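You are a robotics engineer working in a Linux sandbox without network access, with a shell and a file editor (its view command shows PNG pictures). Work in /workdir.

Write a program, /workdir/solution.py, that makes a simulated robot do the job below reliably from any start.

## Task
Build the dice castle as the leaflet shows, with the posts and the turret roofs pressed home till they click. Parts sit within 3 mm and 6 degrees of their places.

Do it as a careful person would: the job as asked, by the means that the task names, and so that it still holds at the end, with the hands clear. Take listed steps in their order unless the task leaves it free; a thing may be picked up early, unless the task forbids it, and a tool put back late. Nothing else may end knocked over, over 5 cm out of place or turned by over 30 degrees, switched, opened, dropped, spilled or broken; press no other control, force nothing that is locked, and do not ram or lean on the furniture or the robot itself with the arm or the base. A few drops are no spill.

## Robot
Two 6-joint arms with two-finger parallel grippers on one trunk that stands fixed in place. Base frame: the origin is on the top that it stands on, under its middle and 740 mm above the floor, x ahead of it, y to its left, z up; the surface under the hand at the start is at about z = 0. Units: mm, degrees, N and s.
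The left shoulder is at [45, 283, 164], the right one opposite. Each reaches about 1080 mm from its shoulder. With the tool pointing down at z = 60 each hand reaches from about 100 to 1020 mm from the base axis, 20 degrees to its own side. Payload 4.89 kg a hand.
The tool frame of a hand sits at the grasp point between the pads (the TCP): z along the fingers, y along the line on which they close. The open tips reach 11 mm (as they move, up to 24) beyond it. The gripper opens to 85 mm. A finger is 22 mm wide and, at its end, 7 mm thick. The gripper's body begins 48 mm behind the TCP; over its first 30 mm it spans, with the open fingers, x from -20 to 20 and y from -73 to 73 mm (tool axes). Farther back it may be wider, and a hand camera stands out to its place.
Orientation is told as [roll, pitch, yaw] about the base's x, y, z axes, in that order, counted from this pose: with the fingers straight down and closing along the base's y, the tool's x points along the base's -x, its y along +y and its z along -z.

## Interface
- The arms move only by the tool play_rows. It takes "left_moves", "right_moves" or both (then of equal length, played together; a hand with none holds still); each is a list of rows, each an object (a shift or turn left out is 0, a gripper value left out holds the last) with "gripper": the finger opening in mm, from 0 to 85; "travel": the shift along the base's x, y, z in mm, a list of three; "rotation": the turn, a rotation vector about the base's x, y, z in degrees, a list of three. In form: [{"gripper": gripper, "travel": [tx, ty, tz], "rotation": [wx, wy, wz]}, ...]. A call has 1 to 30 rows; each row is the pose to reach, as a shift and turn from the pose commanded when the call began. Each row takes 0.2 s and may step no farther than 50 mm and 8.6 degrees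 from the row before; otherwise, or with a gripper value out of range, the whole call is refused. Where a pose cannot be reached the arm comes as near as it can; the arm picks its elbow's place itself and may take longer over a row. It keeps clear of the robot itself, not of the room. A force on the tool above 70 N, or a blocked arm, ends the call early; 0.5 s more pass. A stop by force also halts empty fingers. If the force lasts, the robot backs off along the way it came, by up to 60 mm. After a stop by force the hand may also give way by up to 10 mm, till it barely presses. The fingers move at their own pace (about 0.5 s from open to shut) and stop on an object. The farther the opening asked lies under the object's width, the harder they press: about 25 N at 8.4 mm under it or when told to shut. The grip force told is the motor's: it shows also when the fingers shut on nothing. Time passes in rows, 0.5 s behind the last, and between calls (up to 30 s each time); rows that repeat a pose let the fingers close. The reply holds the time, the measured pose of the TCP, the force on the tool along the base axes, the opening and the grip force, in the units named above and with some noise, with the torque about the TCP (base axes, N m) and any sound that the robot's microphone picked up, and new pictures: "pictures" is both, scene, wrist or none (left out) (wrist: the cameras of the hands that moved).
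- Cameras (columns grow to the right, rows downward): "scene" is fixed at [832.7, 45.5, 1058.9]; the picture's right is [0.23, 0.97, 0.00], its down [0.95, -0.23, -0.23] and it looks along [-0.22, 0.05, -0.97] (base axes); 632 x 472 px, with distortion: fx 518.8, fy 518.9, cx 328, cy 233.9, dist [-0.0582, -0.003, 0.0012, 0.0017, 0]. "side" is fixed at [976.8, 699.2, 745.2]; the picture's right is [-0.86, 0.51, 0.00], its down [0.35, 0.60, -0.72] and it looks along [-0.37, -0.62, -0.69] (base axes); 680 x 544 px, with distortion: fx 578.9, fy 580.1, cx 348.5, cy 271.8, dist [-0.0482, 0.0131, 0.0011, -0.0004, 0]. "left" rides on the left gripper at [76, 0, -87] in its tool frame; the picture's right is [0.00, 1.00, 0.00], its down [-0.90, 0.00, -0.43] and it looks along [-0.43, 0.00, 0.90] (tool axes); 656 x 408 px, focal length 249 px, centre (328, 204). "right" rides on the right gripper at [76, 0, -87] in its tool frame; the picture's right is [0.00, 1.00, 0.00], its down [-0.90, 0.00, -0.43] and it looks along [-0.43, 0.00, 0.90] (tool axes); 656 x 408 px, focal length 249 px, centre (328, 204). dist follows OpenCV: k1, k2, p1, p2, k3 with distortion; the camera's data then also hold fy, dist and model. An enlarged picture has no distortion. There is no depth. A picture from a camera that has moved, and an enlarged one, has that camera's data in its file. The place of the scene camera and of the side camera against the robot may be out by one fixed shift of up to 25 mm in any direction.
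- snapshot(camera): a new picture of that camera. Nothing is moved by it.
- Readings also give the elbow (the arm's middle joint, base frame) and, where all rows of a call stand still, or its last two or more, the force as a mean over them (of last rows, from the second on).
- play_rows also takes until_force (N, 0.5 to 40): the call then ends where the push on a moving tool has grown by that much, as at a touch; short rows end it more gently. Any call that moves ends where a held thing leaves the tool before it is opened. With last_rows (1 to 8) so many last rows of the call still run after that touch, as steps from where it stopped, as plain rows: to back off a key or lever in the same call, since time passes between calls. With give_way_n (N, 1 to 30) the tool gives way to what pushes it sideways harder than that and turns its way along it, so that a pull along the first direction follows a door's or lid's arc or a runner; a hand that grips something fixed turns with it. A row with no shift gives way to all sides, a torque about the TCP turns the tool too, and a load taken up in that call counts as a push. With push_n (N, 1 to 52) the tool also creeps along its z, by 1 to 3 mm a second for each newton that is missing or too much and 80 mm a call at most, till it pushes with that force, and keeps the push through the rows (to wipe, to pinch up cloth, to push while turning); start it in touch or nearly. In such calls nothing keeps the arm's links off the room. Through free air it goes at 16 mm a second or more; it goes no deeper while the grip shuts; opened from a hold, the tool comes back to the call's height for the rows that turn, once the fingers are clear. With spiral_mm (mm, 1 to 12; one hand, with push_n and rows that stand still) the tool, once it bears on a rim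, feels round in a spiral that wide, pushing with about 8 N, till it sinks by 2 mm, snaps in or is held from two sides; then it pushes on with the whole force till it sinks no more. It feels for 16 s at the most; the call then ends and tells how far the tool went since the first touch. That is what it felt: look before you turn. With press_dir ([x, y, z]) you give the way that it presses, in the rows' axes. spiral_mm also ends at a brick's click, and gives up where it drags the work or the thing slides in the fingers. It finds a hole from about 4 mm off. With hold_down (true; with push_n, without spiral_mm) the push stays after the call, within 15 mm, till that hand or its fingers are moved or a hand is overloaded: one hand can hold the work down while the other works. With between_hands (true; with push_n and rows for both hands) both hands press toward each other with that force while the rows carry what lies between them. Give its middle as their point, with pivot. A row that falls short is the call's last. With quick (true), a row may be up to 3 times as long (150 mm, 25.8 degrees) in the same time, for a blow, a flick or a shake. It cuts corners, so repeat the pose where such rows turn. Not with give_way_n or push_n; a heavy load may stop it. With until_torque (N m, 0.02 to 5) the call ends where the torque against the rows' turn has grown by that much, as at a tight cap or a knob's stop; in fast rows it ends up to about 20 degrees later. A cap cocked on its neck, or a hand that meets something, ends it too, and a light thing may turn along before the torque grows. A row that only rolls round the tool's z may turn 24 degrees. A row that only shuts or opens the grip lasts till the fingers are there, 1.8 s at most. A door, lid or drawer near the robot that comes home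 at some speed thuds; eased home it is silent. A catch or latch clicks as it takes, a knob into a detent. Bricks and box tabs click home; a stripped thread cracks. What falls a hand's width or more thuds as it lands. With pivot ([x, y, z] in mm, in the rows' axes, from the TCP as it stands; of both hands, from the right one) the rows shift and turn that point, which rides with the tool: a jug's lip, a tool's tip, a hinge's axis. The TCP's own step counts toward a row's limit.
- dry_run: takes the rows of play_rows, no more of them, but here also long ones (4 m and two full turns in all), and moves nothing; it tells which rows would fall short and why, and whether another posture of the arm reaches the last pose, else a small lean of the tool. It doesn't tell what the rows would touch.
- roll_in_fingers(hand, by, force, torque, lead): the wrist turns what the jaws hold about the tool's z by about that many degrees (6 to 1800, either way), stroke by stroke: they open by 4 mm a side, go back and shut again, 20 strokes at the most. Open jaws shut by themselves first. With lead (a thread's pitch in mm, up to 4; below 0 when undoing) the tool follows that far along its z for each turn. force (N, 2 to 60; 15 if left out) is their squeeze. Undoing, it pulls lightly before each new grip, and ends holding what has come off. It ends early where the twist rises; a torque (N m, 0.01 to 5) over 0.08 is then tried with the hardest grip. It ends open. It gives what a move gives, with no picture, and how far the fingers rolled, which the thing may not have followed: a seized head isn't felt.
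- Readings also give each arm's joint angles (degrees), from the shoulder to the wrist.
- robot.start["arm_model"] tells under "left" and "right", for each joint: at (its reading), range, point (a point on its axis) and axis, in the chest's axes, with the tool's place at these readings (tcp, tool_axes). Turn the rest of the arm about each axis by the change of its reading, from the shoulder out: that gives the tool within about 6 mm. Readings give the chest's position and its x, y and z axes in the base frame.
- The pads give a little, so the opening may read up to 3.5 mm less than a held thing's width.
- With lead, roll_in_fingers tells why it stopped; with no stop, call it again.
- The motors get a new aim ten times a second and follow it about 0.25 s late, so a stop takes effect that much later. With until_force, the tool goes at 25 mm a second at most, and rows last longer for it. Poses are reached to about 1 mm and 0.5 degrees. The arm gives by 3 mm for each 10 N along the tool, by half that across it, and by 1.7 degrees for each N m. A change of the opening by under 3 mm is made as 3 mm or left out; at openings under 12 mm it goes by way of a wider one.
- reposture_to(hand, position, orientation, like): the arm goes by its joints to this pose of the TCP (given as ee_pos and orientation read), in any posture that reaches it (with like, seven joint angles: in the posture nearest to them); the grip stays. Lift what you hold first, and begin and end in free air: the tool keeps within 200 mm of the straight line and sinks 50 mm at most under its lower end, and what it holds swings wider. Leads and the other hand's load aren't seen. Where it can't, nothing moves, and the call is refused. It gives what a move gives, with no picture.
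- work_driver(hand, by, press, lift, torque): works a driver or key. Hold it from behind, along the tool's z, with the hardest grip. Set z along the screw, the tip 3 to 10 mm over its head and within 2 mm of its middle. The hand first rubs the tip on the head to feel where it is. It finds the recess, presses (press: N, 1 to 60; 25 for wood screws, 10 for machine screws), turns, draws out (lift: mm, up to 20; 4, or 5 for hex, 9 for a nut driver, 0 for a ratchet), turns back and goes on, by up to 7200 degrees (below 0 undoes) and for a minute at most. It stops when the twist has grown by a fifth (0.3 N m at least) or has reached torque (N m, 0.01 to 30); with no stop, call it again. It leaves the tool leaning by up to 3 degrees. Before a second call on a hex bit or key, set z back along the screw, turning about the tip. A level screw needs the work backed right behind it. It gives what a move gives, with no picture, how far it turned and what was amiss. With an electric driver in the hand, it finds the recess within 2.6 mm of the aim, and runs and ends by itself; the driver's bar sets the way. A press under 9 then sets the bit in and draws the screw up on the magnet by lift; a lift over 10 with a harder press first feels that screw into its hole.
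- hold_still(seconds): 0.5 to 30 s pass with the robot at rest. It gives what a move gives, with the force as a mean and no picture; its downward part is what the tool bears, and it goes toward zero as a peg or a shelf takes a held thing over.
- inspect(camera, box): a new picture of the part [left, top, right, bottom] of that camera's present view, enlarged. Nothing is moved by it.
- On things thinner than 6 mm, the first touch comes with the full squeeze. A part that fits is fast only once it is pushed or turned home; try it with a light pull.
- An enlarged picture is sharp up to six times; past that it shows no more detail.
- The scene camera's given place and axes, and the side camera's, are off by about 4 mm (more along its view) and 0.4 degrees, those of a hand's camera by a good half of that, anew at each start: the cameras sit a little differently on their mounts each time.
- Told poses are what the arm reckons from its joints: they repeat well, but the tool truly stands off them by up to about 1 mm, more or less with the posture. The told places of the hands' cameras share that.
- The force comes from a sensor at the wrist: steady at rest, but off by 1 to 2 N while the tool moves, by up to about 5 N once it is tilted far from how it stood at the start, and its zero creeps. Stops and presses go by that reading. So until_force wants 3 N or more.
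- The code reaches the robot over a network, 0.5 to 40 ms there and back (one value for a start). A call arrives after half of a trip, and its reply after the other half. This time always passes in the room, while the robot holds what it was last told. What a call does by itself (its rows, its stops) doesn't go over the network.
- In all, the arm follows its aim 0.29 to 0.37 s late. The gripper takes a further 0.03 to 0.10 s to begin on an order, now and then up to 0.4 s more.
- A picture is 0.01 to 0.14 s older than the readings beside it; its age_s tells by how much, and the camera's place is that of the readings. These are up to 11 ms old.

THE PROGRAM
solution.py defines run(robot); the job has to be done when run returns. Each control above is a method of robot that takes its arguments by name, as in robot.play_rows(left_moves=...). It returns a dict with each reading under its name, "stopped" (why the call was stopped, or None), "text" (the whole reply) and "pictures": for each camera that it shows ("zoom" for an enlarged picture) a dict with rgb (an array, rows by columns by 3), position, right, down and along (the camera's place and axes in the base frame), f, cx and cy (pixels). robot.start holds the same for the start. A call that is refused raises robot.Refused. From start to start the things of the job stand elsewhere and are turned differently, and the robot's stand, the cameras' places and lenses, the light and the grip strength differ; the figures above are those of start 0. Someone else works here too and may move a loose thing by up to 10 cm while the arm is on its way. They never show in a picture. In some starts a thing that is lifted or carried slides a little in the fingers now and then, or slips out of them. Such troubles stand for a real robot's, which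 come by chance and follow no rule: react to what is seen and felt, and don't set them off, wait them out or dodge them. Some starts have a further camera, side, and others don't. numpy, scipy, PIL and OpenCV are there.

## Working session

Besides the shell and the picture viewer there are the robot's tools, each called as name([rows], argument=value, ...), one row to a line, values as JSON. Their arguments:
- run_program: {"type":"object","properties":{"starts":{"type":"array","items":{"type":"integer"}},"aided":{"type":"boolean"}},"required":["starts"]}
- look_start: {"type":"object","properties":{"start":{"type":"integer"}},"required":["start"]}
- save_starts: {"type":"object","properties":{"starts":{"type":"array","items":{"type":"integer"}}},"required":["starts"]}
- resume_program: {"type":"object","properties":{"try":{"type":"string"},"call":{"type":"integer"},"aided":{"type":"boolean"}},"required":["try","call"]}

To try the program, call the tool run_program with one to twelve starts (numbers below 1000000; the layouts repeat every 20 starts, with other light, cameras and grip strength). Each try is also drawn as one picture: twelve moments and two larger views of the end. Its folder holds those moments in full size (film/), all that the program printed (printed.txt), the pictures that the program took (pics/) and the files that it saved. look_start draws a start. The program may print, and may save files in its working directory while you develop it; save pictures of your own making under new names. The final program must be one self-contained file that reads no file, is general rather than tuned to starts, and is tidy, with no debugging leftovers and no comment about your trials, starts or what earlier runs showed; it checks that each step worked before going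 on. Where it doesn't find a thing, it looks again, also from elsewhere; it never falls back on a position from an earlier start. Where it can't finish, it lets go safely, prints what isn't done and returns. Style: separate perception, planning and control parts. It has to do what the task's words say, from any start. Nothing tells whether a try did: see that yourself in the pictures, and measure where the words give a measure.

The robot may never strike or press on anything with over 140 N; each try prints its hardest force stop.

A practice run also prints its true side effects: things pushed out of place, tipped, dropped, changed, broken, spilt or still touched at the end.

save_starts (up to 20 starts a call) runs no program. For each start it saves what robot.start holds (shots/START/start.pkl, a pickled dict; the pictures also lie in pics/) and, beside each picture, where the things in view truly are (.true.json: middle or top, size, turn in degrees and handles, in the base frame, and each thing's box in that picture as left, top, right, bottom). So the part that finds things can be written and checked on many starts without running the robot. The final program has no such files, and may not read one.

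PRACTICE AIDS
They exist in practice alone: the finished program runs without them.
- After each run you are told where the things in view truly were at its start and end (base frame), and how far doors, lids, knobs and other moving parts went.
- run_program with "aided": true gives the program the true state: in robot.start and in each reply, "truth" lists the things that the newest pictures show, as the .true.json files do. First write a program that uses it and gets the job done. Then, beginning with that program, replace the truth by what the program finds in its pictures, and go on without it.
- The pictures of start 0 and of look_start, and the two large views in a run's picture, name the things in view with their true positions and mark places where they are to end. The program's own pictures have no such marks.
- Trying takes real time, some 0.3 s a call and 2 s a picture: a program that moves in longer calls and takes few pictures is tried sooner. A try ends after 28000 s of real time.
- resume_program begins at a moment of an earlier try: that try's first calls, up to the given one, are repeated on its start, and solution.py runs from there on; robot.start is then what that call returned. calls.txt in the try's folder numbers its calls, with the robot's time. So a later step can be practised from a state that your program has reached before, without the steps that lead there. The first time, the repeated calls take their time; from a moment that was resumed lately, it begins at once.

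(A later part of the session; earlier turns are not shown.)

```bash
cd /workdir; cat src/c_kit.py src/f_plan.py
```

```text
# ======================================================================================
# The kit: its parts, where the leaflet puts them, and how each can be held
# ======================================================================================
# A part's origin is the point that comes to rest on its seat; z is up, x is toward the tray.

CORNERS = [(-36, -36), (-36, 36), (36, -36), (36, 36)]
SOCKETS = [(132.3, -47, 12), (132.3, 47, 12)]
BASE_HEIGHT, POCKET_DEPTH, MAT_THICKNESS = 14, 10, 6
POST_HEIGHT, LOW_WALL, HIGH_WALL, TURRET_HEIGHT, STAND_HEIGHT = 112, 100, 111, 18, 62
LEAFLET_WIDTH, LEAFLET_LENGTH, LEAFLET_LEAN, LEAFLET_FOOT = 420, 300, 60, 7


def base_shape():
    heights = (-BASE_HEIGHT, 9.8)
    solids = [box((-50, 50), (-52, 52), (-BASE_HEIGHT, 0)), box((132.3, 137), (-52, 52), heights),
              box((50, 137), (-52, 52), (-BASE_HEIGHT, -9), "felt")]
    for x, y, z in SOCKETS:
        solids += [box((50, 137), (y, np.sign(y) * 52), heights), lathe([(9, -BASE_HEIGHT), (9, z)], x=x, y=y)]
    return Shape(solids, [square(25.5)] + [square(5.2, *at) for at in CORNERS] + [circle(3.3, *at) for at in SOCKETS])


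def post_shape():
    solids = [box((-4, 4), (-4, 4), (0, POST_HEIGHT)),
              Solid(np.vstack([square(5), square(5, z=-8.5), square(4, z=-10)]), "grey"),
              lathe([(3.7, POST_HEIGHT), (3.7, 114.5), (1.6, 120)])]
    grooves = ((2, 0), (2, POST_HEIGHT - 3.5), (2.9, POST_HEIGHT))
    rib = np.array([(x, y, z) for groove, z in grooves for x in (groove, 8) for y in (groove, 8)])
    return Shape(solids + [Solid(rib * (i, j, 1), "grey") for i in (-1, 1) for j in (-1, 1)])


def wall_shape(height, gate=0, prints=()):
    def sheet(left, right, foot, top):
        outline = [(x, z) for x in (-1.5, 1.5) for z in (foot or 2, top)] + [(x, foot) for x in (-0.5, 0.5)]
        return slab(outline, (left, right), "pale")
    legs = [sheet(side * 20, side * 31.5, 0, gate) for side in (-1, 1)] if gate else []
    marks = [Solid(np.array([(x, side * y, z) for x in (-1.7, 1.7) for side in (-1, 1) for y, z in outline]), paint)
             for paint, outline in prints]
    return Shape([sheet(-31.5, 31.5, gate, height)] + legs + marks)


def baffle_shape(drop, paint):
    outlines = [[(-5, 0), (5, 0), (5, 11), (-5, 11)],
                [(-5, 0), (-2, 0), (-2, -10), (-4.2, -12.6), (-5, -12.6)],
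                [(2, 0), (5, 0), (5, -drop - 3.3), (2, -drop - 1.9)],
                [(5, -drop), (5, -drop - 3.3), (38, -drop - 15.4), (38, -drop - 18.7)]]
    return Shape([slab(outline, (-27, 27), paint) for outline in outlines])


def ring_shape():
    solids = []
    for x, y in CORNERS:
        solids += [lathe([(11, 0), (11, TURRET_HEIGHT)], x=x, y=y),
                   lathe([(3.3, TURRET_HEIGHT), (3.3, 23), (2, 25)], x=x, y=y)]
    pieces = [((-36, 36), (0, 12))] + [((middle - 4, middle + 4), (12, 18)) for middle in (-16, 0, 16)]
    for across, (along, heights) in itertools.product(((-43, -34), (34, 43)), pieces):
        solids += [box(along, across, heights), box(across, along, heights)]
    return Shape(solids)


def roof_shape():
    return Shape([lathe([(11.5, 0), (11.5, 10)], "red"), lathe([(12.5, 10), (1.3, 33.2)], "red")], [circle(3.8)])


def banner_shape():
    flag = [(x, y, z) for x in (-2.5, 2.5) for y, z in ((0, 28), (9.6, 35.7), (-9.6, 35.7), (9.6, 60), (-9.6, 60))]
    return Shape([lathe([(3, 0), (3, -10.8), (1.6, -12)], "yellow"), lathe([(2, 14.2), (2, 64)], "yellow"),
                  lathe([(5.6, 0), (6.5, 0.8), (6.5, 13.3), (5.6, 14.2)], "yellow"), Solid(np.array(flag), "blue")])


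def on_leaflet(across, up):
    """Points of the leaflet's leaning board, from the table under the middle of its lower edge."""
    lean = np.radians(LEAFLET_LEAN)
    return np.multiply.outer(across, Y) + np.multiply.outer(up, (-np.cos(lean), 0, np.sin(lean))) + LEAFLET_FOOT * Z


def leaflet_shape(with_stand=False):
    """The board alone, or a wedge that holds it together with its stand."""
    corners = on_leaflet(np.array([-0.5, -0.5, 0.5, 0.5]) * LEAFLET_WIDTH, np.array([0, 1, 0, 1]) * LEAFLET_LENGTH)
    stand = box((-225, 12), (-222, 222), (0, 8)).vertices if with_stand else corners - 3 * X
    return Shape([Solid(np.vstack([corners, stand]), "paper")], skin_step=8)


# Where a part can be held: the middle between the pads, the line on which they close, the part's width there,
# the best direction for the fingers to point in, and how far the tips may reach beyond the middle (best first).
# Tips that stop short of the middle are for a thing that lies flat: they then feel for what it lies on.
Grip = collections.namedtuple("Grip", "middle closing width pointing depths")


class Kind:
    """A sort of thing.

    lies: the directions that can point down when it lies loose; turns: how many turns about z leave it the same;
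    grips: best first; holder: what it may stand in; sways: whether it leans in there; rights: the lean from which
    it rights itself when let go.
    """

    def __init__(self, name, shape, lies, turns=1, grips=(), holder=None, sways=False, rights=0):
        self.name, self.shape, self.turns, self.grips = name, shape, turns, grips
        self.paint, self.holder = shape.solids[0].paint, holder and Shape([holder])
        self.rests = [(align(unit(down), -Z), shape) for down in lies]
        if holder:
            self.rests.append((np.eye(4), Shape(shape.solids + [holder], shape.holes)))
        self.sways, self.rights = sways, rights
        self.is_slender, self.is_round = bool(holder) and len(lies) == 1, turns > 4
        self.symmetries = [turn(Z, 360 * i / turns) for i in range(turns)]


def wall_kind(name, height, **features):
    grips = [Grip((0, 0, height - 10), X, 3, -Z, (10,)), *(Grip((0, 0, z), Y, 63, X, (8, -1)) for z in (45, 25, 65)),
             *(Grip((0, 21.5, z), X, 3, -Y, (10,)) for z in (50, 14, height - 14))]
    return Kind(name, wall_shape(height, **features), [X], 2, grips, box((-5, 5), (-36, 36), (0, 16), "pale"), True)


def baffle_kind(paint, drop):
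    grips = [Grip((0, 0, 3), X, 10, -Z, (8,)), Grip((8, 0, -drop), Y, 54, -X, (6, 0)),
             Grip((28, 0, -drop - 12.4), unit((0.42, 0, 0.91)), 3, unit((-0.91, 0, 0.42)), (6,))]
    lies = [(-np.sin(angle), 0, -np.cos(angle)) for angle in np.radians([30, 45, 60, 74, 90, 180, 210, 235])]
    return Kind(paint + " baffle", baffle_shape(drop, paint), lies + [Y, -Y], 1, grips, STAND_PLATE)


STAND_PLATE = box((-1.5, 1.5), (-31.5, 31.5), (-STAND_HEIGHT, 0), "pale")
STAND = Kind("stand", Shape([STAND_PLATE]), [-Z], 2)
LEAFLET, LEAFLET_WEDGE = Kind("leaflet", leaflet_shape(), [-Z]), leaflet_shape(with_stand=True)
BASE = Kind("base", base_shape(), [-Z])
RAMP = Kind("ramp", Shape([slab([(25, 0), (25, 11), (-20, 40), (-25, 40), (-25, 0)], (-25, 25), "brown")]),
            [-Z, -X, Y, -Y, (29, 0, 45)], 1,
            [Grip((-8, 0, 22), Y, 50, -Z, (8, 3)), Grip((0, 0, 8), X, 50, -Z, (5,)),
             Grip((-20, 0, 20), Z, 40, X, (4,))])
POST = Kind("post", post_shape(), [X], 4, [Grip((0, 0, z), Y, 16, -Z, (12, 5, 0)) for z in (100, 65, 30)],
            box((-10, 10), (-10, 10), (-10, 0), "pale"))
POST_FLIP = shift(z=POST_HEIGHT) @ turn(X, 180)      # turns a post end for end, which leaves it looking much the same
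GATE = wall_kind("gate wall", LOW_WALL, gate=36,
                 prints=[("blue", [(0, 54.5), (9, 66), (9, 83)]), ("grey", [(22, 36), (22, 42.5)])])
PLAIN = wall_kind("plain wall", LOW_WALL)
WINDOW = wall_kind("window wall", HIGH_WALL, prints=[("grey", [(6.5, 57), (6.5, 82), (4.6, 86.5), (0, 88.5)])])
ORANGE, YELLOW = baffle_kind("orange", 35.4), baffle_kind("yellow", 11.6)
RING = Kind("ring", ring_shape(), [-Z, Z], 4, [Grip((38.5, 0, 10), X, 9, -Z, (7,))])
ROOF = Kind("roof", roof_shape(), [-Z, (23.2, 0, 11.2)], 24, [Grip((0, 0, 10), Y, 25, -Z, (7, 4, 2))], rights=28)
BANNER = Kind("banner", banner_shape(), [X], 2,
              [Grip((0, 0, 54), X, 5, -Z, (11,)), Grip((0, 0, 9), Y, 13, X, (5, 1)), Grip((0, 0, 50), Y, 20, X, (3,))],
              lathe([(9, -12), (9, 0)], "pale"))


class Thing:
    holder = None       # the Thing that it stands in
    examined = False    # whether it has been looked at from close by
    placed = False      # whether a hand has put it where it lies
    stood = False       # in a hand: whether it came straight out of its holder
    unseen = 0          # in a hand: how often it wasn't found where it should sit in the fingers

    def __init__(self, kind, pose, shape=None):
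        self.kind, self.pose, self.shape = kind, pose, shape or kind.shape

    @property
    def centre(self):
        return apply(self.pose, self.shape.centre)

    def __iter__(self):
        return iter((self.shape, self.pose))


# A part's seat in the base's frame, the kind of part that guides it there, how far it slides down from its first
# contact, and whether it clicks home.
Step = collections.namedtuple("Step", "kind seat guide travel clicks", defaults=(False,))
STEPS = [
    Step(RAMP, shift(z=-POCKET_DEPTH), BASE, POCKET_DEPTH),
    *(Step(POST, shift(x, y), BASE, 10, True) for x, y in CORNERS),
    Step(PLAIN, shift(-36), POST, 120), Step(GATE, shift(36), POST, 120),
    *(Step(WINDOW, shift(y=y) @ turn(Z, 90), POST, 120) for y in (-36, 36)),
    Step(ORANGE, shift(35.7, 0, LOW_WALL) @ turn(Z, 180), POST, 74),
    Step(YELLOW, shift(-35.7, 0, LOW_WALL), POST, 50),
    Step(RING, shift(z=POST_HEIGHT), POST, 8),
    *(Step(ROOF, shift(x, y, POST_HEIGHT + TURRET_HEIGHT), RING, 7, True) for x, y in CORNERS),
    *(Step(BANNER, shift(*socket), BASE, 12) for socket in SOCKETS),
]


# ======================================================================================
# Planning: the arms' kinematics, free room, and routes
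# ======================================================================================

class Kinematics:
    """Closed-form model of one six-joint arm; a left arm is handled as a mirrored right one."""

    def __init__(self, model, chest):
        point, axis = np.array(model["point"]) + chest, np.array(model["axis"])
        self.mirror = np.diag([1.0, np.sign(axis[0][2]), 1.0, 1.0])
        self.foot = apply(self.mirror, point[0])
        self.limits = np.delete(np.array(model["range"]), 2, axis=0)
        across = lambda a, b, along: np.linalg.norm(np.cross(point[a] - point[b], unit(axis[along])))
        self.upper, self.fore, self.neck = across(3, 1, 1), across(4, 3, 1), across(6, 5, 6)
        self.offset = abs((point[5] - point[0]) @ axis[1])
        self.shoulder = abs((point[1] - point[0]) @ axis[1])
        self.tool = abs((np.array(model["tcp"]) + chest - point[5]) @ axis[6])

    def joints(self, pose):
        """Joint angles for a tool pose with the elbow up, or None where it is out of reach."""
        pose = self.mirror @ pose @ np.diag([1.0, self.mirror[1, 1], 1.0, 1.0])
        x_tool, z_tool = pose[:3, 0], pose[:3, 2]
        wrist = pose[:3, 3] - self.tool * z_tool - self.foot
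        radius = np.hypot(wrist[0], wrist[1])
        if radius <= self.offset:
            return None
        pan = np.arctan2(wrist[1], wrist[0]) - np.arcsin(self.offset / radius)
        out, inward = np.array([np.cos(pan), np.sin(pan), 0]), np.array([-np.sin(pan), np.cos(pan), 0])
        swing = np.arccos(np.clip(z_tool @ inward, -1, 1))
        neck = unit(np.cross(z_tool, inward))
        knuckle = wrist - self.neck * neck
        reach, height = knuckle @ out, knuckle[2]
        bend = (reach ** 2 + height ** 2 - self.upper ** 2 - self.fore ** 2) / (2 * self.upper * self.fore)
        if abs(bend) >= 1:
            return None
        elbow = np.arccos(bend)
        lift = np.arctan2(reach, height) - np.arctan2(self.fore * np.sin(elbow), self.upper + self.fore * bend)
        pitch = lift + elbow - np.arctan2(-neck[2], neck @ out)
        roll = np.arctan2(x_tool @ np.cross(neck, z_tool), -x_tool @ neck)
        angles = np.degrees([pan, lift, elbow, pitch, swing, roll])
        angles[3] = (angles[3] - self.limits[3, 0]) % 360 + self.limits[3, 0]
        return angles

    def chain(self, angles):
        """The tool pose and the corners of the arm's links, from the shoulder to the wrist."""
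        pan, lift, elbow, pitch, swing, roll = np.radians(angles)
        out, inward = np.array([np.cos(pan), np.sin(pan), 0]), np.array([-np.sin(pan), np.cos(pan), 0])
        lean = lambda angle: out * np.sin(angle) + Z * np.cos(angle)
        neck = lean(lift + elbow - pitch + np.pi / 2)
        bend = self.foot + self.upper * lean(lift)
        knuckle = bend + self.fore * lean(lift + elbow)
        wrist = knuckle + self.offset * inward + self.neck * neck
        z_tool = inward * np.cos(swing) + np.cross(inward, neck) * np.sin(swing)
        x_tool = np.cross(neck, z_tool) * np.sin(roll) - neck * np.cos(roll)
        pose = frame(wrist + self.tool * z_tool, np.column_stack([x_tool, np.cross(z_tool, x_tool), z_tool]))
        corners = [self.foot + self.shoulder * inward, bend + self.shoulder * inward, bend, knuckle,
                   knuckle + self.offset * inward, wrist]
        return self.mirror @ pose @ np.diag([1.0, self.mirror[1, 1], 1.0, 1.0]), apply(self.mirror, corners)

    def reach(self, pose):
        """Joint angles for a pose that keeps well off the limits and singularities, else None."""
        angles = self.joints(pose)
        if angles is None or np.any(angles < self.limits[:, 0] + 5) or np.any(angles > self.limits[:, 1] - 5):
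            return None
        return angles if angles[2] > 22 and 18 < angles[4] < 162 else None

    def leg(self, start, end):
        """The joint angles for each share of a move: in a straight line if it is a pure lift, else joint by joint."""
        first, last = self.chain(start)[0], self.chain(end)[0]
        if np.allclose(first[:2], last[:2], atol=1e-3):
            return lambda share: self.joints(blend(first, last, share))
        return lambda share: start + share * (end - start)

    def between(self, corners, step):
        """Joint angles along a route, about a step apart."""
        return [angles for start, end in zip(corners, corners[1:])
                for angles in map(self.leg(start, end), np.linspace(0, 1, int(stride(start, end) / step) + 2))]


@functools.lru_cache(maxsize=None)
def rod_shape(length, radius):
    return Shape([lathe([(radius, -0.8 * radius), (radius, length + 0.8 * radius)], sides=8)])


def fingertip(opening):
    """How far the finger tips reach beyond the TCP."""
    return float(np.sqrt(57.5 ** 2 - (opening / 2 - 5.7) ** 2) - 33)


@functools.lru_cache(maxsize=None)
def hand_shape(opening, with_camera=True):
    half, tip = opening / 2, fingertip(opening)
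    solids = [box((-20, 20), (-74, 74), (-100, -48)), lathe([(41, -300), (41, -97)], sides=12)]
    if with_camera:
        solids.append(box((36, 103), (-17, 17), (-137, -81)))
    for side in (-1, 1):
        across = lambda inner, outer: (side * inner, side * outer)
        solids += [box((-11, 11), across(half, half + 7.5), (tip - 37.5, tip)),
                   box((-9, 9), across(half + 7, half + 14), (tip - 40, tip - 6)),
                   box((-14.5, 14.5), across(half + 2, half + 34), (tip - 54, tip - 36)),
                   box((-20, 20), across(half + 2, half / 2 + 55), (-52, tip - 48))]
    return Shape(solids, skin_step=10)


class Body:
    """An arm at some joint angles: its links as rows of balls, its hand, and the thing in it (posed in the tool)."""

    BALLS = block_diag(*(np.linspace((1, 0), (0, 1), count) for count in (3, 7, 7, 3, 11, 4, 4, 2)))
    UPPER_ARM, WRIST = np.s_[:17], np.s_[31:]

    def __init__(self, kinematics, angles, opening, load=None):
        self.kinematics, self.angles, self.opening, self.load = kinematics, angles, opening, load
        self.tool, (shoulder, upper, elbow, fore, knuckle, wrist) = kinematics.chain(angles)
        inward, middle = unit(elbow - upper), (shoulder + upper) / 2
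        self.links = np.array([         # both ends of each, with the radii there
            [(*shoulder + 50 * inward, 62), (*shoulder - 22 * inward, 62)], [(*shoulder, 46), (*middle, 46)],
            [(*middle, 46), (*upper + 30 * inward, 64)], [(*upper - 22 * inward, 60), (*elbow, 60)],
            [(*elbow, 46), (*fore, 46)], [(*fore + 20 * inward, 44), (*knuckle, 44)],
            [(*knuckle + 22 * unit(knuckle - wrist), 44), (*wrist, 44)],
            [(*wrist, 44), (*wrist - 20 * self.tool[:3, 2], 44)]])
        balls = self.BALLS @ self.links.reshape(-1, 4)
        self.centres, self.radii = balls[:, :3], balls[:, 3]
        self.solids = [(hand_shape(round(opening)), self.tool)]
        if load:
            self.solids.append((load.shape, self.tool @ load.pose))

    def at(self, pose):
        """The same arm with its tool at that pose, or None where it can't reach."""
        angles = self.kinematics.reach(pose)
        return None if angles is None else self.bent(angles)

    def bent(self, angles):
        return Body(self.kinematics, angles, self.opening, self.load)

    def holding(self, opening, load=None):
        return Body(self.kinematics, self.angles, opening, load)

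    def skin(self):
        return np.vstack([apply(pose, shape.skin) for shape, pose in self.solids])

    @property
    def lowest(self):
        return min(apply(pose, shape.vertices)[:, 2].min() for shape, pose in self.solids)

    def screens(self, own_camera=False):
        """The arm as (shape, pose) pairs that stand in a camera's way."""
        rods = [(rod_shape(round(float(np.linalg.norm(end - start))), radius), shift(*start) @ align(Z, end - start))
                for (start, end), radius in zip(self.links[:, :, :3], self.links[:, 0, 3])]
        return [(hand_shape(round(self.opening), not own_camera), self.tool)] + rods

    def gap_to(self, other, cap):
        """The free distance to the other arm; links keep farther apart than hands."""
        radii = self.radii.copy()
        radii[self.UPPER_ARM] = 66
        links = np.min(cdist(self.centres, other.centres) - radii[:, None] - radii)
        if links > 400:
            return cap
        hands = [np.min(cdist(a.skin[::3], b.centres) - radii) for a, b in ((self, other), (other, self))]
        tips = [shape.clearance(apply(inverse(pose), other.skin), cap + 5) for shape, pose in self.solids]
        return min(links - 30, min(hands) - 20, min(tips) - 5)


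class Room:
    """What an arm has to keep clear of: the table, the things on it, and the other arm."""

    CLUTTER = 16        # the height of flat things that may lie about the mat
    FURNITURE = 85      # the height of what may stand beside the table, past the mat's ends

    def __init__(self, mat, leaflet, things, tower, other=None):
        self.mat, self.other = mat, other
        self.tower = np.vstack([apply(thing.pose, thing.shape.skin) for thing in tower] + [np.empty((0, 3))])
        self.board = apply(leaflet.pose, leaflet.shape.skin) if leaflet else np.full((1, 3), 1e4)
        self.points = np.vstack([apply(thing.pose, thing.shape.skin) for thing in things] + [self.board])
        self.tree, self.board_tree = cKDTree(self.points), cKDTree(self.board)

    def gap_of(self, shape, pose, cap):
        """The free distance (at most cap) between a posed shape and the table or anything on it."""
        corners = apply(pose, shape.vertices)
        low, high = corners.min(axis=0) - cap, corners.max(axis=0) + cap
        gap = min(cap, np.min(corners[:, 2] - self.mat.height(corners)) + 0.7) if low[2] < MAT_THICKNESS else cap
        near = self.points[np.all((self.points > low) & (self.points < high), axis=1)]
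        return shape.clearance(apply(inverse(pose), near), gap) if gap > 0 else gap

    def headroom(self, points, floor):
        """How high points are over a floor that rises past the mat's ends."""
        past = np.abs(apply(inverse(self.mat.pose), points)[:, 1]) - self.mat.half[1]
        return points[:, 2] - np.clip(past - 30, floor, self.FURNITURE)

    def gap(self, body, cap):
        """The free distance (at most cap) round an arm, less the extra room that its links need."""
        centres, radii = body.centres[body.UPPER_ARM.stop:], body.radii[body.UPPER_ARM.stop:]
        distances = self.tree.query(centres, distance_upper_bound=80 + cap)[0]
        distances = np.minimum(distances, self.headroom(centres, MAT_THICKNESS))
        corners, own = body.solids[0][0].vertices, np.s_[:body.WRIST.start + 3]
        hand = apply(body.tool, corners)
        gap = min(cap, np.min(distances - radii) - 10, np.min(cdist(hand, body.centres[own]) - body.radii[own]),
                  self.headroom(hand[corners[:, 2] < -80], self.CLUTTER).min())
        for shape, pose in body.solids:
            gap = self.gap_of(shape, pose, gap) if gap > 0 else gap
        return min(gap, body.gap_to(self.other, gap)) if self.other and gap > 0 else gap

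    def brush(self, body):
        """How far the upper arm comes into the room that it should leave to the leaflet."""
        distances = self.board_tree.query(body.centres[body.UPPER_ARM], distance_upper_bound=100)[0]
        return max(0.0, np.max(body.radii[body.UPPER_ARM] + 8 - distances))

    def crowding(self, body):
        """How far the hand comes into the room that it should leave to the tower, whose catches pop at a touch."""
        shape, pose = body.solids[0]
        return 8 - shape.clearance(apply(inverse(pose), self.tower), 8)

    def route(self, body, goal):
        """Joint angles to go through, from where the arm is to the goal pose; None if no way is found."""
        end = body.at(goal)
        return end and Passage(self, body, end).route()


JOINT_LEVERS = np.radians([600, 550, 450, 250, 200, 90])    # about how far the hand moves for a degree of each


def stride(start, end):
    """Roughly how far the hand and the links move between two sets of joint angles."""
    return float(np.abs(end - start) @ JOINT_LEVERS)


class Passage:
    """The search for a way between two postures.

    A way keeps a margin, or near its ends what the ends have. Away from them it leads over the top of everything,
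    since things may have been moved since they were seen.
    """

    MARGIN, HEIGHTS = 14, (165, 205, 270, 340)

    def __init__(self, room, start, end):
        self.room, self.ends, self.kinematics = room, (start, end), start.kinematics
        self.gaps = [room.gap(body, self.MARGIN) for body in self.ends]
        self.lows = [body.lowest for body in self.ends]
        self.brush = max(map(room.brush, self.ends))

    def is_free(self, angles):
        body = self.ends[0].bent(angles)
        offsets = [body.tool[:3, 3] - end.tool[:3, 3] for end in self.ends]
        need = min(gap + 0.12 * max(np.linalg.norm(offset) - 40, 0) for gap, offset in zip(self.gaps, offsets))
        floor = min(low - 15 + 1.5 * max(np.hypot(*offset[:2]) - 40, 0) for low, offset in zip(self.lows, offsets))
        return (body.lowest >= min(floor, 135) and self.room.brush(body) <= self.brush + 3
                and self.room.gap(body, self.MARGIN) >= min(need, self.MARGIN) - 1.5)

    def passable(self, corners):
        return all(map(self.is_free, np.random.default_rng(0).permutation(self.kinematics.between(corners, 16))))

    def lifts(self, index):
        """Ways straight up from one end, to each of the heights, as far as they are free."""
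        body, ways = self.ends[index], []
        for height in self.HEIGHTS:
            top = self.kinematics.reach(shift(z=max(height - self.lows[index], 0)) @ body.tool)
            is_open = top is not None and self.passable([ways[-1][-1] if ways else body.angles, top])
            ways.append([body.angles, top] if is_open else ways[-1] if ways else [body.angles])
        return ways

    def route(self):
        start, end = self.ends
        if np.hypot(*(end.tool - start.tool)[:2, 3]) < 80 and self.passable([start.angles, end.angles]):
            return [start.angles, end.angles]
        trees = [self.lifts(0), self.lifts(1)]
        for out, back in zip(*trees):
            if self.passable([out[-1], back[-1]]):
                return out + back[::-1]
        return self._explore([tree + [[body.angles]] for tree, body in zip(trees, self.ends)])

    def _explore(self, trees):
        """Grows a tree of free ways from each end, toward random postures and toward each other, till they meet."""
        dice, (start, end) = np.random.default_rng(0), self.ends
        for attempt in range(500):
            target = dice.normal(start.angles + dice.uniform() * (end.angles - start.angles), (14, 16, 18, 30, 30, 50))
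            target = self.kinematics.reach(self.kinematics.chain(target)[0])
            if target is not None:
                first = self._grow(trees[attempt % 2], target)
                second = self._grow(trees[1 - attempt % 2], first[-1])
                if np.allclose(first[-1], second[-1]):
                    return self._shortened((first + second[-2::-1])[::1 - 2 * (attempt % 2)])
        return None

    def _grow(self, tree, target):
        way = min(tree, key=lambda way: stride(way[-1], target))
        free = list(itertools.takewhile(self.is_free, self.kinematics.between([way[-1], target], 16)[1:]))
        if free:
            tree.append(way := way + free[-1:])
        return way

    def _shortened(self, corners):
        for index in range(len(corners) - 1, 1, -1):
            if self.passable([corners[0], corners[index]]):
                return corners[:1] + self._shortened(corners[index:])
        return corners[:1] + self._shortened(corners[1:]) if len(corners) > 2 else corners


def keeps_off(body, others, gap):
    return all(body.gap_to(other, gap) >= gap for other in others)


def parking_places(body, room):
    """Free postures high over an arm's own end of the mat, the nearest first."""
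    side = np.sign(body.centres[0, 1])
    places = [body.at(shift(*room.mat.spot(x, side * y, z)) @ HAND_DOWN)
              for x, y, z in itertools.product((-0.8, 0, 0.8), (0.55, 0.8, 1.05, 1.3), (270, 350))]
    places = sorted(filter(None, places), key=lambda place: stride(body.angles, place.angles))
    return (place for place in places if room.brush(place) == 0 and room.gap(place, 30) >= 30)
```

```bash
cd /workdir; cat src/g_choose.py src/i_job.py
```

```text
# ======================================================================================
# Planning: how to hold a part, how to get it to its seat, and where to look from
# ======================================================================================

Hold = collections.namedtuple("Hold", "width opening tool cost skims")  # tool: the tool's pose in the part's frame
Reach = collections.namedtuple("Reach", "side hold pose cost")          # pose: the part's, as the hand meets it
HOVER = 55      # how far from a grip the hand stops to look
LIFT = 25       # how far a part is drawn straight up when taken


@functools.lru_cache(maxsize=None)
def holds(kind):
    """Every way to hold a part: each grip at each lean and depth, with the camera on either side."""
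    found = []
    for (rank, grip), lean, side in itertools.product(enumerate(kind.grips), range(-165, 181, 15), (1, -1)):
        opening = int(np.clip(grip.width + 14, 28, 85))
        pointing, closing = apply(turn(grip.closing, lean), grip.pointing), side * np.asarray(grip.closing)
        for shallow, depth in enumerate(grip.depths):
            tool = frame(grip.middle + (depth - fingertip(grip.width)) * pointing,
                         np.column_stack([np.cross(closing, pointing), closing, pointing]))
            if hand_shape(opening).clearance(apply(inverse(tool), kind.shape.skin), 5) > 4:
                found.append(Hold(grip.width, opening, tool, rank + 0.4 * shallow + abs(lean) / 900, depth < 0))
    return found


def lean_cost(tool):
    return (np.degrees(np.arccos(np.clip(-tool[..., 2, 2], -1, 1))) / 55) ** 2


def posture_cost(room, body):
    """Straining postures cost more; one that may touch the leaflet is the last resort."""
    brush = room.brush(body)
    strain = max(abs(body.angles[5]) - 100, 0) / 100 + max(45 - body.angles[2], 0) / 30
    return strain + (0.15 * brush if brush < 8 else 12 + 0.3 * brush if brush < 45 else np.inf)


class Meetings:
    """The ways in which the hands can meet a part at a pose (or its twins), to take it or to leave it there.

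    Swivels are the turns about the vertical that the closing fingers may give a part that is taken.
    Where the pose is the part's seat, comes_from is the pose that it has now.
    """

    def __init__(self, room, bodies, kind, pose, rise, swivels=(0,), comes_from=None):
        self.room, self.bodies, self.kind, self.pose, self.rise = room, bodies, kind, pose, rise
        twins = [pose @ symmetry for symmetry in kind.symmetries]
        if kind.is_round and abs(pose[2, 2]) < 0.9:         # a round thing on its side is held with y level
            twins = [pose @ turn(Z, np.degrees(np.arctan2(pose[2, 1], pose[2, 0])) + half) for half in (0, 180)]
        centre = apply(pose, kind.shape.centre)
        self.poses = np.array([nudged(twin, np.array([0, 0, 0, 0, 0, angle]), centre)
                               for angle in swivels for twin in twins])
        self.swivels = np.repeat(swivels, len(twins))
        self.costs = np.array([lean_cost(self.poses @ hold.tool) for hold in holds(kind)])
        self.costs += (self.swivels != 0) * 1.5 + np.abs(self.swivels) / 30
        self.is_seat = comes_from is not None
        if self.is_seat:
            self.costs += [0.002 * gap_between(twin, comes_from)[1] for twin in self.poses]
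        self._best = {}

    def bound(self, index):
        return self.costs[index].min()

    def best(self, side, index):
        """The cheapest Reach for a hand with the hold of that number, or None."""
        if (side, index) not in self._best:
            best, hold = None, holds(self.kind)[index]
            for twin in np.argsort(self.costs[index]):
                if best and self.costs[index, twin] > best.cost - 0.2:
                    break
                tool = self.poses[twin] @ hold.tool
                if tool[2, 2] < 0.1 and not (self.swivels[twin] and self._fouls(hold, tool)):
                    cost = self.costs[index, twin] + self.effort(side, hold, tool)
                    best = Reach(side, hold, self.poses[twin], cost) if cost < (best.cost if best else np.inf) else best
            self._best[side, index] = best
        return self._best[side, index]

    def _fouls(self, hold, tool):
        return hand_shape(hold.opening).clearance(apply(inverse(tool) @ self.pose, self.kind.shape.skin), 4) < 3

    def effort(self, side, hold, tool):
        """The cost of the posture; infinite unless the open hand can come and go and the part can rise freely."""
        if self.room.gap_of(hand_shape(hold.width), tool, 2) < 1.4:
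            return np.inf
        costs = []
        for opening, stop in ((hold.opening, tool), (hold.opening, tool @ shift(z=-HOVER)),
                              (hold.width, shift(z=self.rise) @ tool), (hold.width, shift(z=self.rise / 2) @ tool),
                              (hold.opening, tool @ shift(z=-12)), (hold.opening, tool @ shift(z=-30))):
            body = self.bodies[side].holding(opening).at(stop)
            gap = self.room.gap(body, 6) if body else 0
            if gap < 1.4:
                return np.inf
            crowding = 0 if self.is_seat else self.room.crowding(body)
            costs.append(posture_cost(self.room, body) + 0.08 * (6 - gap) + 0.15 * crowding ** 2)
        return max(costs)


Plan = collections.namedtuple("Plan", "cost take give receive leave stopover", defaults=(None,) * 4)


def cost_of(plan):
    return plan.cost if plan else np.inf


def plan_carry(source, target, limit=np.inf):
    """One hand takes the part and leaves it at the target."""
    best, options = None, holds(source.kind)
    bounds = [hold.cost + source.bound(index) + target.bound(index) for index, hold in enumerate(options)]
    for index, side in itertools.product(np.argsort(bounds), source.bodies):
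        if bounds[index] >= (best.cost if best else limit):
            break
        take = source.best(side, index)
        leave = take and target.best(side, index)
        if leave and (cost := take.cost + leave.cost + take.hold.cost) < (best.cost if best else limit):
            best = Plan(cost, take, leave=leave)
    return best


def plan_regrip(source, target, limit):
    """One hand puts the part down on a free spot of the mat, at best such that it can be carried on to the target."""
    best, uncertain = None, 9       # the cost that is expected where the way on takes more than that
    meetings = lambda pose: Meetings(source.room, source.bodies, source.kind, pose, source.rise)
    for release, rest in itertools.islice(stopovers(source.kind, source.pose, source.room), 64):
        if first := plan_carry(source, meetings(release), limit - 2):
            onward = min(cost_of(plan_carry(meetings(rest), target, min(limit - 2 - first.cost, uncertain))), uncertain)
            if first.cost + onward + 2 < limit:
                best = first._replace(cost=first.cost + onward + 2, stopover=rest)
                limit = best.cost - 1
                if best.cost < 5:
                    break
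    return best


def free_spots(room, near, radius):
    """Spots of the mat that lie well apart, those that are freest and nearest first."""
    spots = np.array([room.mat.spot(x, y) for x in np.linspace(-0.8, 0.8, 9) for y in np.linspace(-0.9, 0.9, 25)])
    freedom = np.minimum(room.tree.query(spots)[0], room.mat.margin(spots)).clip(max=radius + 70)
    chosen = []
    for index in np.argsort(0.1 * np.linalg.norm(spots - near, axis=1) - freedom):
        if freedom[index] > 32 and all(np.linalg.norm(spots[index] - other) > 55 for other in chosen):
            chosen.append(spots[index])
    return chosen


def has_room(room, shape, pose):
    """Whether a shape at this pose is all over the mat, and well clear of the other things."""
    is_over_mat = room.mat.margin(apply(pose, shape.vertices)).min() > 8
    return is_over_mat and shape.clearance(apply(inverse(pose), room.points), 14) >= 14


def set_on(spot, shape, pose):
    """The pose with these axes in which a shape touches the spot's level, centred over it."""
    pose = frame(axes=pose[:3, :3])
    return shift(*spot - (*apply(pose, shape.centre)[:2], apply(pose, shape.vertices)[:, 2].min())) @ pose


def stopovers(kind, pose, room):
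    """Where a part may be let go to rest upright, or as it does now: pairs of its poses before and after."""
    rests = [rest for rest, shape in kind.rests if shape is kind.shape]
    likeness = lambda rest: max((pose @ symmetry)[2, :3] @ rest[2, :3] for symmetry in kind.symmetries)
    rests = [rest for rest in rests if rest[2, 2] > 0.99 > likeness(rest)] + [max(rests, key=likeness)]
    for spot, rest in itertools.product(free_spots(room, pose[:3, 3], kind.shape.radius), rests):
        lean = turn(Y, kind.rights if rest[2, 2] > 0.99 else 0)
        for heading in range(0, 360, 45):
            before, after = (set_on(spot, kind.shape, turn(Z, heading) @ axes) for axes in (lean @ rest, rest))
            if has_room(room, kind.shape, after):
                yield before, after


def dumping_places(part, held, room):
    """Poses in which a part (held so in the tool) touches a free spot of the mat; the lowest first."""
    shape, spots = part.shape, free_spots(room, part.centre, part.shape.radius)
    leant = [set_on(np.zeros(3), shape, turn(Y, lean) @ HAND_DOWN @ held) for lean in (0, 40, -40, 60, -60, 75, -75)]
    leant.sort(key=lambda pose: apply(pose, shape.centre)[2] // 8)
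    for axes, spot, heading in itertools.product(leant, spots, range(0, 360, 45)):
        if has_room(room, shape, pose := set_on(spot, shape, turn(Z, heading) @ axes)):
            yield pose


Push = collections.namedtuple("Push", "cost side start slide")      # start: the tool's pose, RUN_UP short of the thing
RUN_UP = 7


def plan_push(room, bodies, thing):
    """How shut fingers can slide a hemmed-in thing to where it can be gripped, or at least lies freer; or None."""
    skin, options = apply(thing.pose, thing.shape.skin), []
    for azimuth, distance in itertools.product(range(0, 360, 15), (20, 35, 55)):
        slide = distance * bearing(azimuth, 0)
        gap = min(room.gap_of(thing.shape, shift(*share * slide + 3 * Z) @ thing.pose, 2) for share in (0.3, 0.6, 1))
        stays_on = room.mat.margin(thing.centre + slide) > min(room.mat.margin(thing.centre) - 8, 10)
        stays_on |= not room.mat.height(thing.centre)
        if gap > 0.5 and stays_on and (push := push_along(room, bodies, thing, slide)):
            there = Meetings(room, bodies, thing.kind, shift(*slide) @ thing.pose, LIFT)
            freedom = min(room.tree.query(skin + slide)[0].min(), 45)
            cost = push.cost + min(cost_of(plan_carry(there, there)), 60) + 0.02 * distance - 0.2 * freedom
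            options.append(push._replace(cost=cost))
    return min(options, key=cost_of, default=None)


def push_along(room, bodies, thing, slide):
    """The easiest Push, aimed at a thing's middle, that slides it so far; or None."""
    skin, way, options = apply(thing.pose, thing.shape.skin), unit(slide), []
    height = max(skin[:, 2].min(), room.mat.height(skin, 25).max()) + 1.5 + fingertip(0)
    for roll in range(0, 360, 90):
        middle = shift(*thing.centre[:2], height) @ turn(Z, np.degrees(np.arctan2(way[1], way[0])) + roll) @ HAND_DOWN
        tools = (shift(*-back * way) @ middle for back in range(120, -1, -2))
        touch = next((tool for tool in tools if hand_shape(0).clearance(apply(inverse(tool), skin), 5) < 1), middle)
        tools = [shift(*offset) @ touch for offset in np.linspace(-RUN_UP * way, slide, 5)]
        for side, body in bodies.items():
            path = [body.holding(0).at(tool) for tool in tools]
            if all(path) and min(room.gap(stop, 3) for stop in path) > 1.4:
                options.append(Push(max(posture_cost(room, stop) for stop in path), side, tools[0], slide))
    return min(options, key=cost_of, default=None)


def plan_handover(source, target):
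    """One hand takes the part and hands it to the other in free air, which leaves it at the target."""
    kind, bodies = source.kind, source.bodies
    reaches = lambda meetings: sorted(filter(None, itertools.starmap(
        meetings.best, itertools.product(bodies, range(len(holds(kind)))))), key=lambda r: r.cost + r.hold.cost)
    pairs = [(take.cost + take.hold.cost + leave.cost + leave.hold.cost, take, leave)
             for take, leave in itertools.product(reaches(source)[:60], reaches(target)[:60])
             if take.side != leave.side]
    for cost, take, leave in sorted(pairs, key=lambda pair: pair[0])[:400]:
        for symmetry in kind.symmetries:
            giving = take.hold._replace(tool=symmetry @ take.hold.tool)
            pose = hands_agree(giving, leave.hold) and meeting_pose(source.room, bodies, take.side, giving, leave)
            if isinstance(pose, np.ndarray):
                return Plan(cost + 3, take, take._replace(pose=pose @ symmetry), leave._replace(pose=pose), leave)
    return None


def hands_agree(giving, taking):
    """Whether two hands can hold a part together, and come and go, without touching."""
    if angle_between(giving.tool[:3, 2], taking.tool[:3, 2]) < 70:
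        return False
    stages = [(giving.width, 0, taking.opening, 20), (giving.width, 0, taking.opening, 0),
              (giving.width, 0, taking.width, 0), (giving.opening, 0, taking.width, 0),
              (giving.opening, 20, taking.width, 0)]
    return all(hand_shape(first).clearance(apply(shift(z=a) @ inverse(giving.tool) @ taking.tool @ shift(z=-b),
                                                 hand_shape(second).skin), 10) > 6.5 for first, a, second, b in stages)


def meeting_pose(room, bodies, side, giving, leave):
    """A part's pose in free air at which both hands can hold it, coming from above and from their own sides."""
    a, b = -giving.tool[:3, 2], -leave.hold.tool[:3, 2]
    across = unit(a - b)
    up = unit(a + b + 1e-3 * giving.tool[:3, 0])
    upright = frame(axes=np.array([np.cross(across, up), across, up]))
    options, spots = [], [room.mat.spot(x, y, 270) for x in (0, 0.7) for y in (0, -0.25, 0.25)]
    for spot, heading, lean in itertools.product(spots, (0, 30, -30, 60, -60), (0, -30, 30, -60)):
        pose = shift(*spot) @ turn(Y, lean) @ turn(Z, heading + (0 if side == "left" else 180)) @ upright
        pair = [[bodies[hand].holding(hold.opening).at(pose @ hold.tool @ shift(z=-back)) for back in (0, HOVER)]
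                for hand, hold in ((side, giving), (leave.side, leave.hold))]
        every = pair[0] + pair[1]
        if all(every) and all(room.gap(body, 25) > 24 for body in every) and pair[0][0].gap_to(pair[1][0], 5) > 2:
            options.append((sum(posture_cost(room, body) + lean_cost(body.tool) for body in every), len(options), pose))
    return min(options)[2] if options else None


def viewpoints(body, mount, target, directions, distances):
    """Postures (the easiest first) that put the camera at these directions and distances from a target.

    The target then shows in the part of the picture that the fingers leave free.
    """
    options = []
    for (rank, direction), (step, distance) in itertools.product(enumerate(directions), enumerate(distances)):
        for dip, roll in itertools.product((4, 15, 26), range(0, 360, 30)):
            camera = shift(*(target + distance * direction)) @ align(Z, -direction) @ turn(Z, roll) @ turn(X, -dip)
            tool = camera @ inverse(mount)
            angles = body.kinematics.reach(tool) if tool[2, 2] < 0.1 else None
            if angles is not None:
                cost = lean_cost(tool) + stride(body.angles, angles) / 700 + 0.3 * (rank + step) + abs(dip - 15) / 40
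                options.append((cost, len(options), angles))
    return (body.bent(angles) for _, _, angles in sorted(options))


# ======================================================================================
# The job: moving both arms about, and keeping track of the things
# ======================================================================================

class Scene:
    """What is known to be on the table."""

    def __init__(self, mat, leaflet):
        self.mat, self.leaflet = mat, leaflet
        self.castle, self.loose, self.holders = [], [], []      # the castle's first thing is its base
        self.lost = []                                          # things to look for, as they were last seen
        self.unknown = []                                       # space that may hold things not yet found
        self.origins = []                                       # where the part in hand can go back to, as poses
        self.is_leaflet_brushed = False                         # whether an arm may have pushed it since it was seen

    @property
    def clicks_due(self):
        return sum(step.clicks for step in STEPS[:len(self.castle) - 1])

    @property
    def screens(self):
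        return [(LEAFLET_WEDGE, self.leaflet.pose)] if self.leaflet else []

    def things(self, *without):
        return [thing for thing in self.castle + self.loose + self.holders if thing not in without]

    def room(self, other=None, without=()):
        unknown = [thing for thing in self.unknown if thing not in without]
        return Room(self.mat, self.leaflet, self.things(*without) + unknown, self.castle[2:], other)

    def seat(self, step):
        return self.castle[0].pose @ step.seat

    def is_by_castle(self, thing):
        base = self.castle[0]
        return base.shape.clearance(apply(inverse(base.pose) @ thing.pose, thing.shape.skin), 10) < 10

    def move_castle(self, pose):
        motion = levelled(pose, MAT_THICKNESS + BASE_HEIGHT) @ inverse(self.castle[0].pose)
        for thing in self.castle:
            thing.pose = motion @ thing.pose

    def on_mat(self, things):
        return [thing for thing in things if self.mat.margin(thing.centre) > 0]

    def move_mat(self, motion):
        for thing in self.on_mat({*self.things(), *self.lost}):
            thing.pose, thing.examined = motion @ thing.pose, False
        self.origins = []
        self.mat = self.mat._replace(pose=motion @ self.mat.pose)

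    def add(self, sighting):
        thing = sighting.thing
        (self.holders if thing.kind is STAND else self.loose).append(thing)
        if sighting.stands:
            if thing.kind.is_slender:
                thing.pose = levelled(thing.pose, MAT_THICKNESS - thing.kind.holder.low[2])
            thing.holder = Thing(STAND, thing.pose, thing.kind.holder)
            self.holders = [other for other in self.holders if not overlap(other, thing.holder)] + [thing.holder]

    def lose(self, thing):
        self.loose = [other for other in self.loose if other is not thing]
        self.lost = [other for other in self.lost if other is not thing] + [thing]

    def bounds(self):
        """The corners of the space in which the kit may lie."""
        corners = [self.mat.spot(x, y) for x in (-1, 1) for y in (-1, 1)]
        return np.min(corners, axis=0) - (140, 60, MAT_THICKNESS), np.max(corners, axis=0) + (50, 60, 135)

    def unknown_space(self, low, high):
        return Thing(STAND, np.eye(4), Shape([box(*zip(low, high))], skin_step=12))


class Crew:
    """Both arms; the one that is idle makes way for the one that works."""

    def __init__(self, link):
        self.link, self.scene = link, None
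        self.arms = {side: Arm(link, side) for side in ("left", "right")}

    def other(self, arm):
        return self.arms["right" if arm.side == "left" else "left"]

    def carrier(self):
        """The arm that holds something, or None."""
        for arm in self.arms.values():
            arm.check_load()
        return next((arm for arm in self.arms.values() if arm.load), None)

    def nearest_first(self, point):
        return sorted(self.arms.values(), key=lambda arm: np.linalg.norm(point - arm.body.centres[0]))

    def travel(self, arm, goal, opening=None, onward=(), alone=False):
        """Takes an arm to a pose; onward are the poses that it will go on to. Alone, the other arm stays put."""
        body = arm.body.holding(max(opening or 0, arm.body.opening), arm.load)
        room = self.scene.room(self.other(arm).body if alone else None)
        corners = room.route(body, goal)
        if corners is None:
            raise NoWay(f"no free way for the {arm.side} arm")
        swept = [body.bent(angles) for angles in arm.kinematics.between(corners, 50)]
        swept += filter(None, map(body.at, onward))
        if not alone and not keeps_off(self.other(arm).body, swept, 30) and not self.park(self.other(arm), swept):
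            self.park_both()
            return self.travel(arm, goal, opening, alone=True)
        self.scene.is_leaflet_brushed |= max(map(room.brush, swept)) > 4
        return arm.follow(corners, opening)

    def park(self, arm, swept=()):
        """Takes an arm up and to its own side, clear of the given postures of the other; tells if there was a way."""
        room = self.scene.room(self.other(arm).body)
        places = (body for body in parking_places(arm.body, room) if keeps_off(body, swept, 30))
        for body in itertools.islice(places, 4):
            if corners := room.route(arm.body, body.tool):
                arm.follow(corners)
                return True
        return False

    def park_both(self):
        """Parks the arms in whichever order they leave each other room."""
        waiting = [arm for arm in self.arms.values() if not self.park(arm)]
        if not all(map(self.park, waiting)):
            raise NoWay("the arms can't make way")

    def aim(self, arm, points, directions, distances, beside=(), without=(), hidden=0.4):
        """Brings an arm's camera to see the points, from the first direction that allows it; tells if one did.

        With beside (postures of the other arm), that arm stays where it is.
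        """
        room, target = self.scene.room(), (points.min(axis=0) + points.max(axis=0)) / 2
        screens = self.scene.things(*without) + [screen for body in beside[:1] for screen in body.screens()]
        screens += self.scene.screens
        ways_tried = 0
        for body in viewpoints(arm.body, arm.mount, target, directions, distances):
            if room.brush(body) > 0 or room.gap(body, 20) < 20 or not keeps_off(body, beside, 20):
                continue
            if np.mean(covered(points, (body.tool @ arm.mount)[:3, 3], screens)) > hidden:
                continue
            try:
                self.travel(arm, body.tool, alone=bool(beside))
                return True
            except NoWay:
                ways_tried += 1
                if ways_tried == 4:
                    break
        return False

    def look(self, arm, points):
        return arm.look(points, self.other(arm).body.screens() + self.scene.screens)

    def look_round(self, points, azimuths, distance, elevation=60, without=(), arms=None):
        """Views of some points from several sides."""
        views = []
        for azimuth in azimuths:
            directions = [bearing(azimuth + aside, elevation + up) for up in (0, 12) for aside in (0, 25, -25)]
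            for arm in arms or self.nearest_first(points.mean(axis=0)):
                if self.aim(arm, points, directions, (distance, 1.2 * distance), without=without):
                    views.append(self.look(arm, points))
                    break
        return views

    def fixed_view(self, picture):
        return fixed_view(picture, [screen for arm in self.arms.values() for screen in arm.body.screens()])
```

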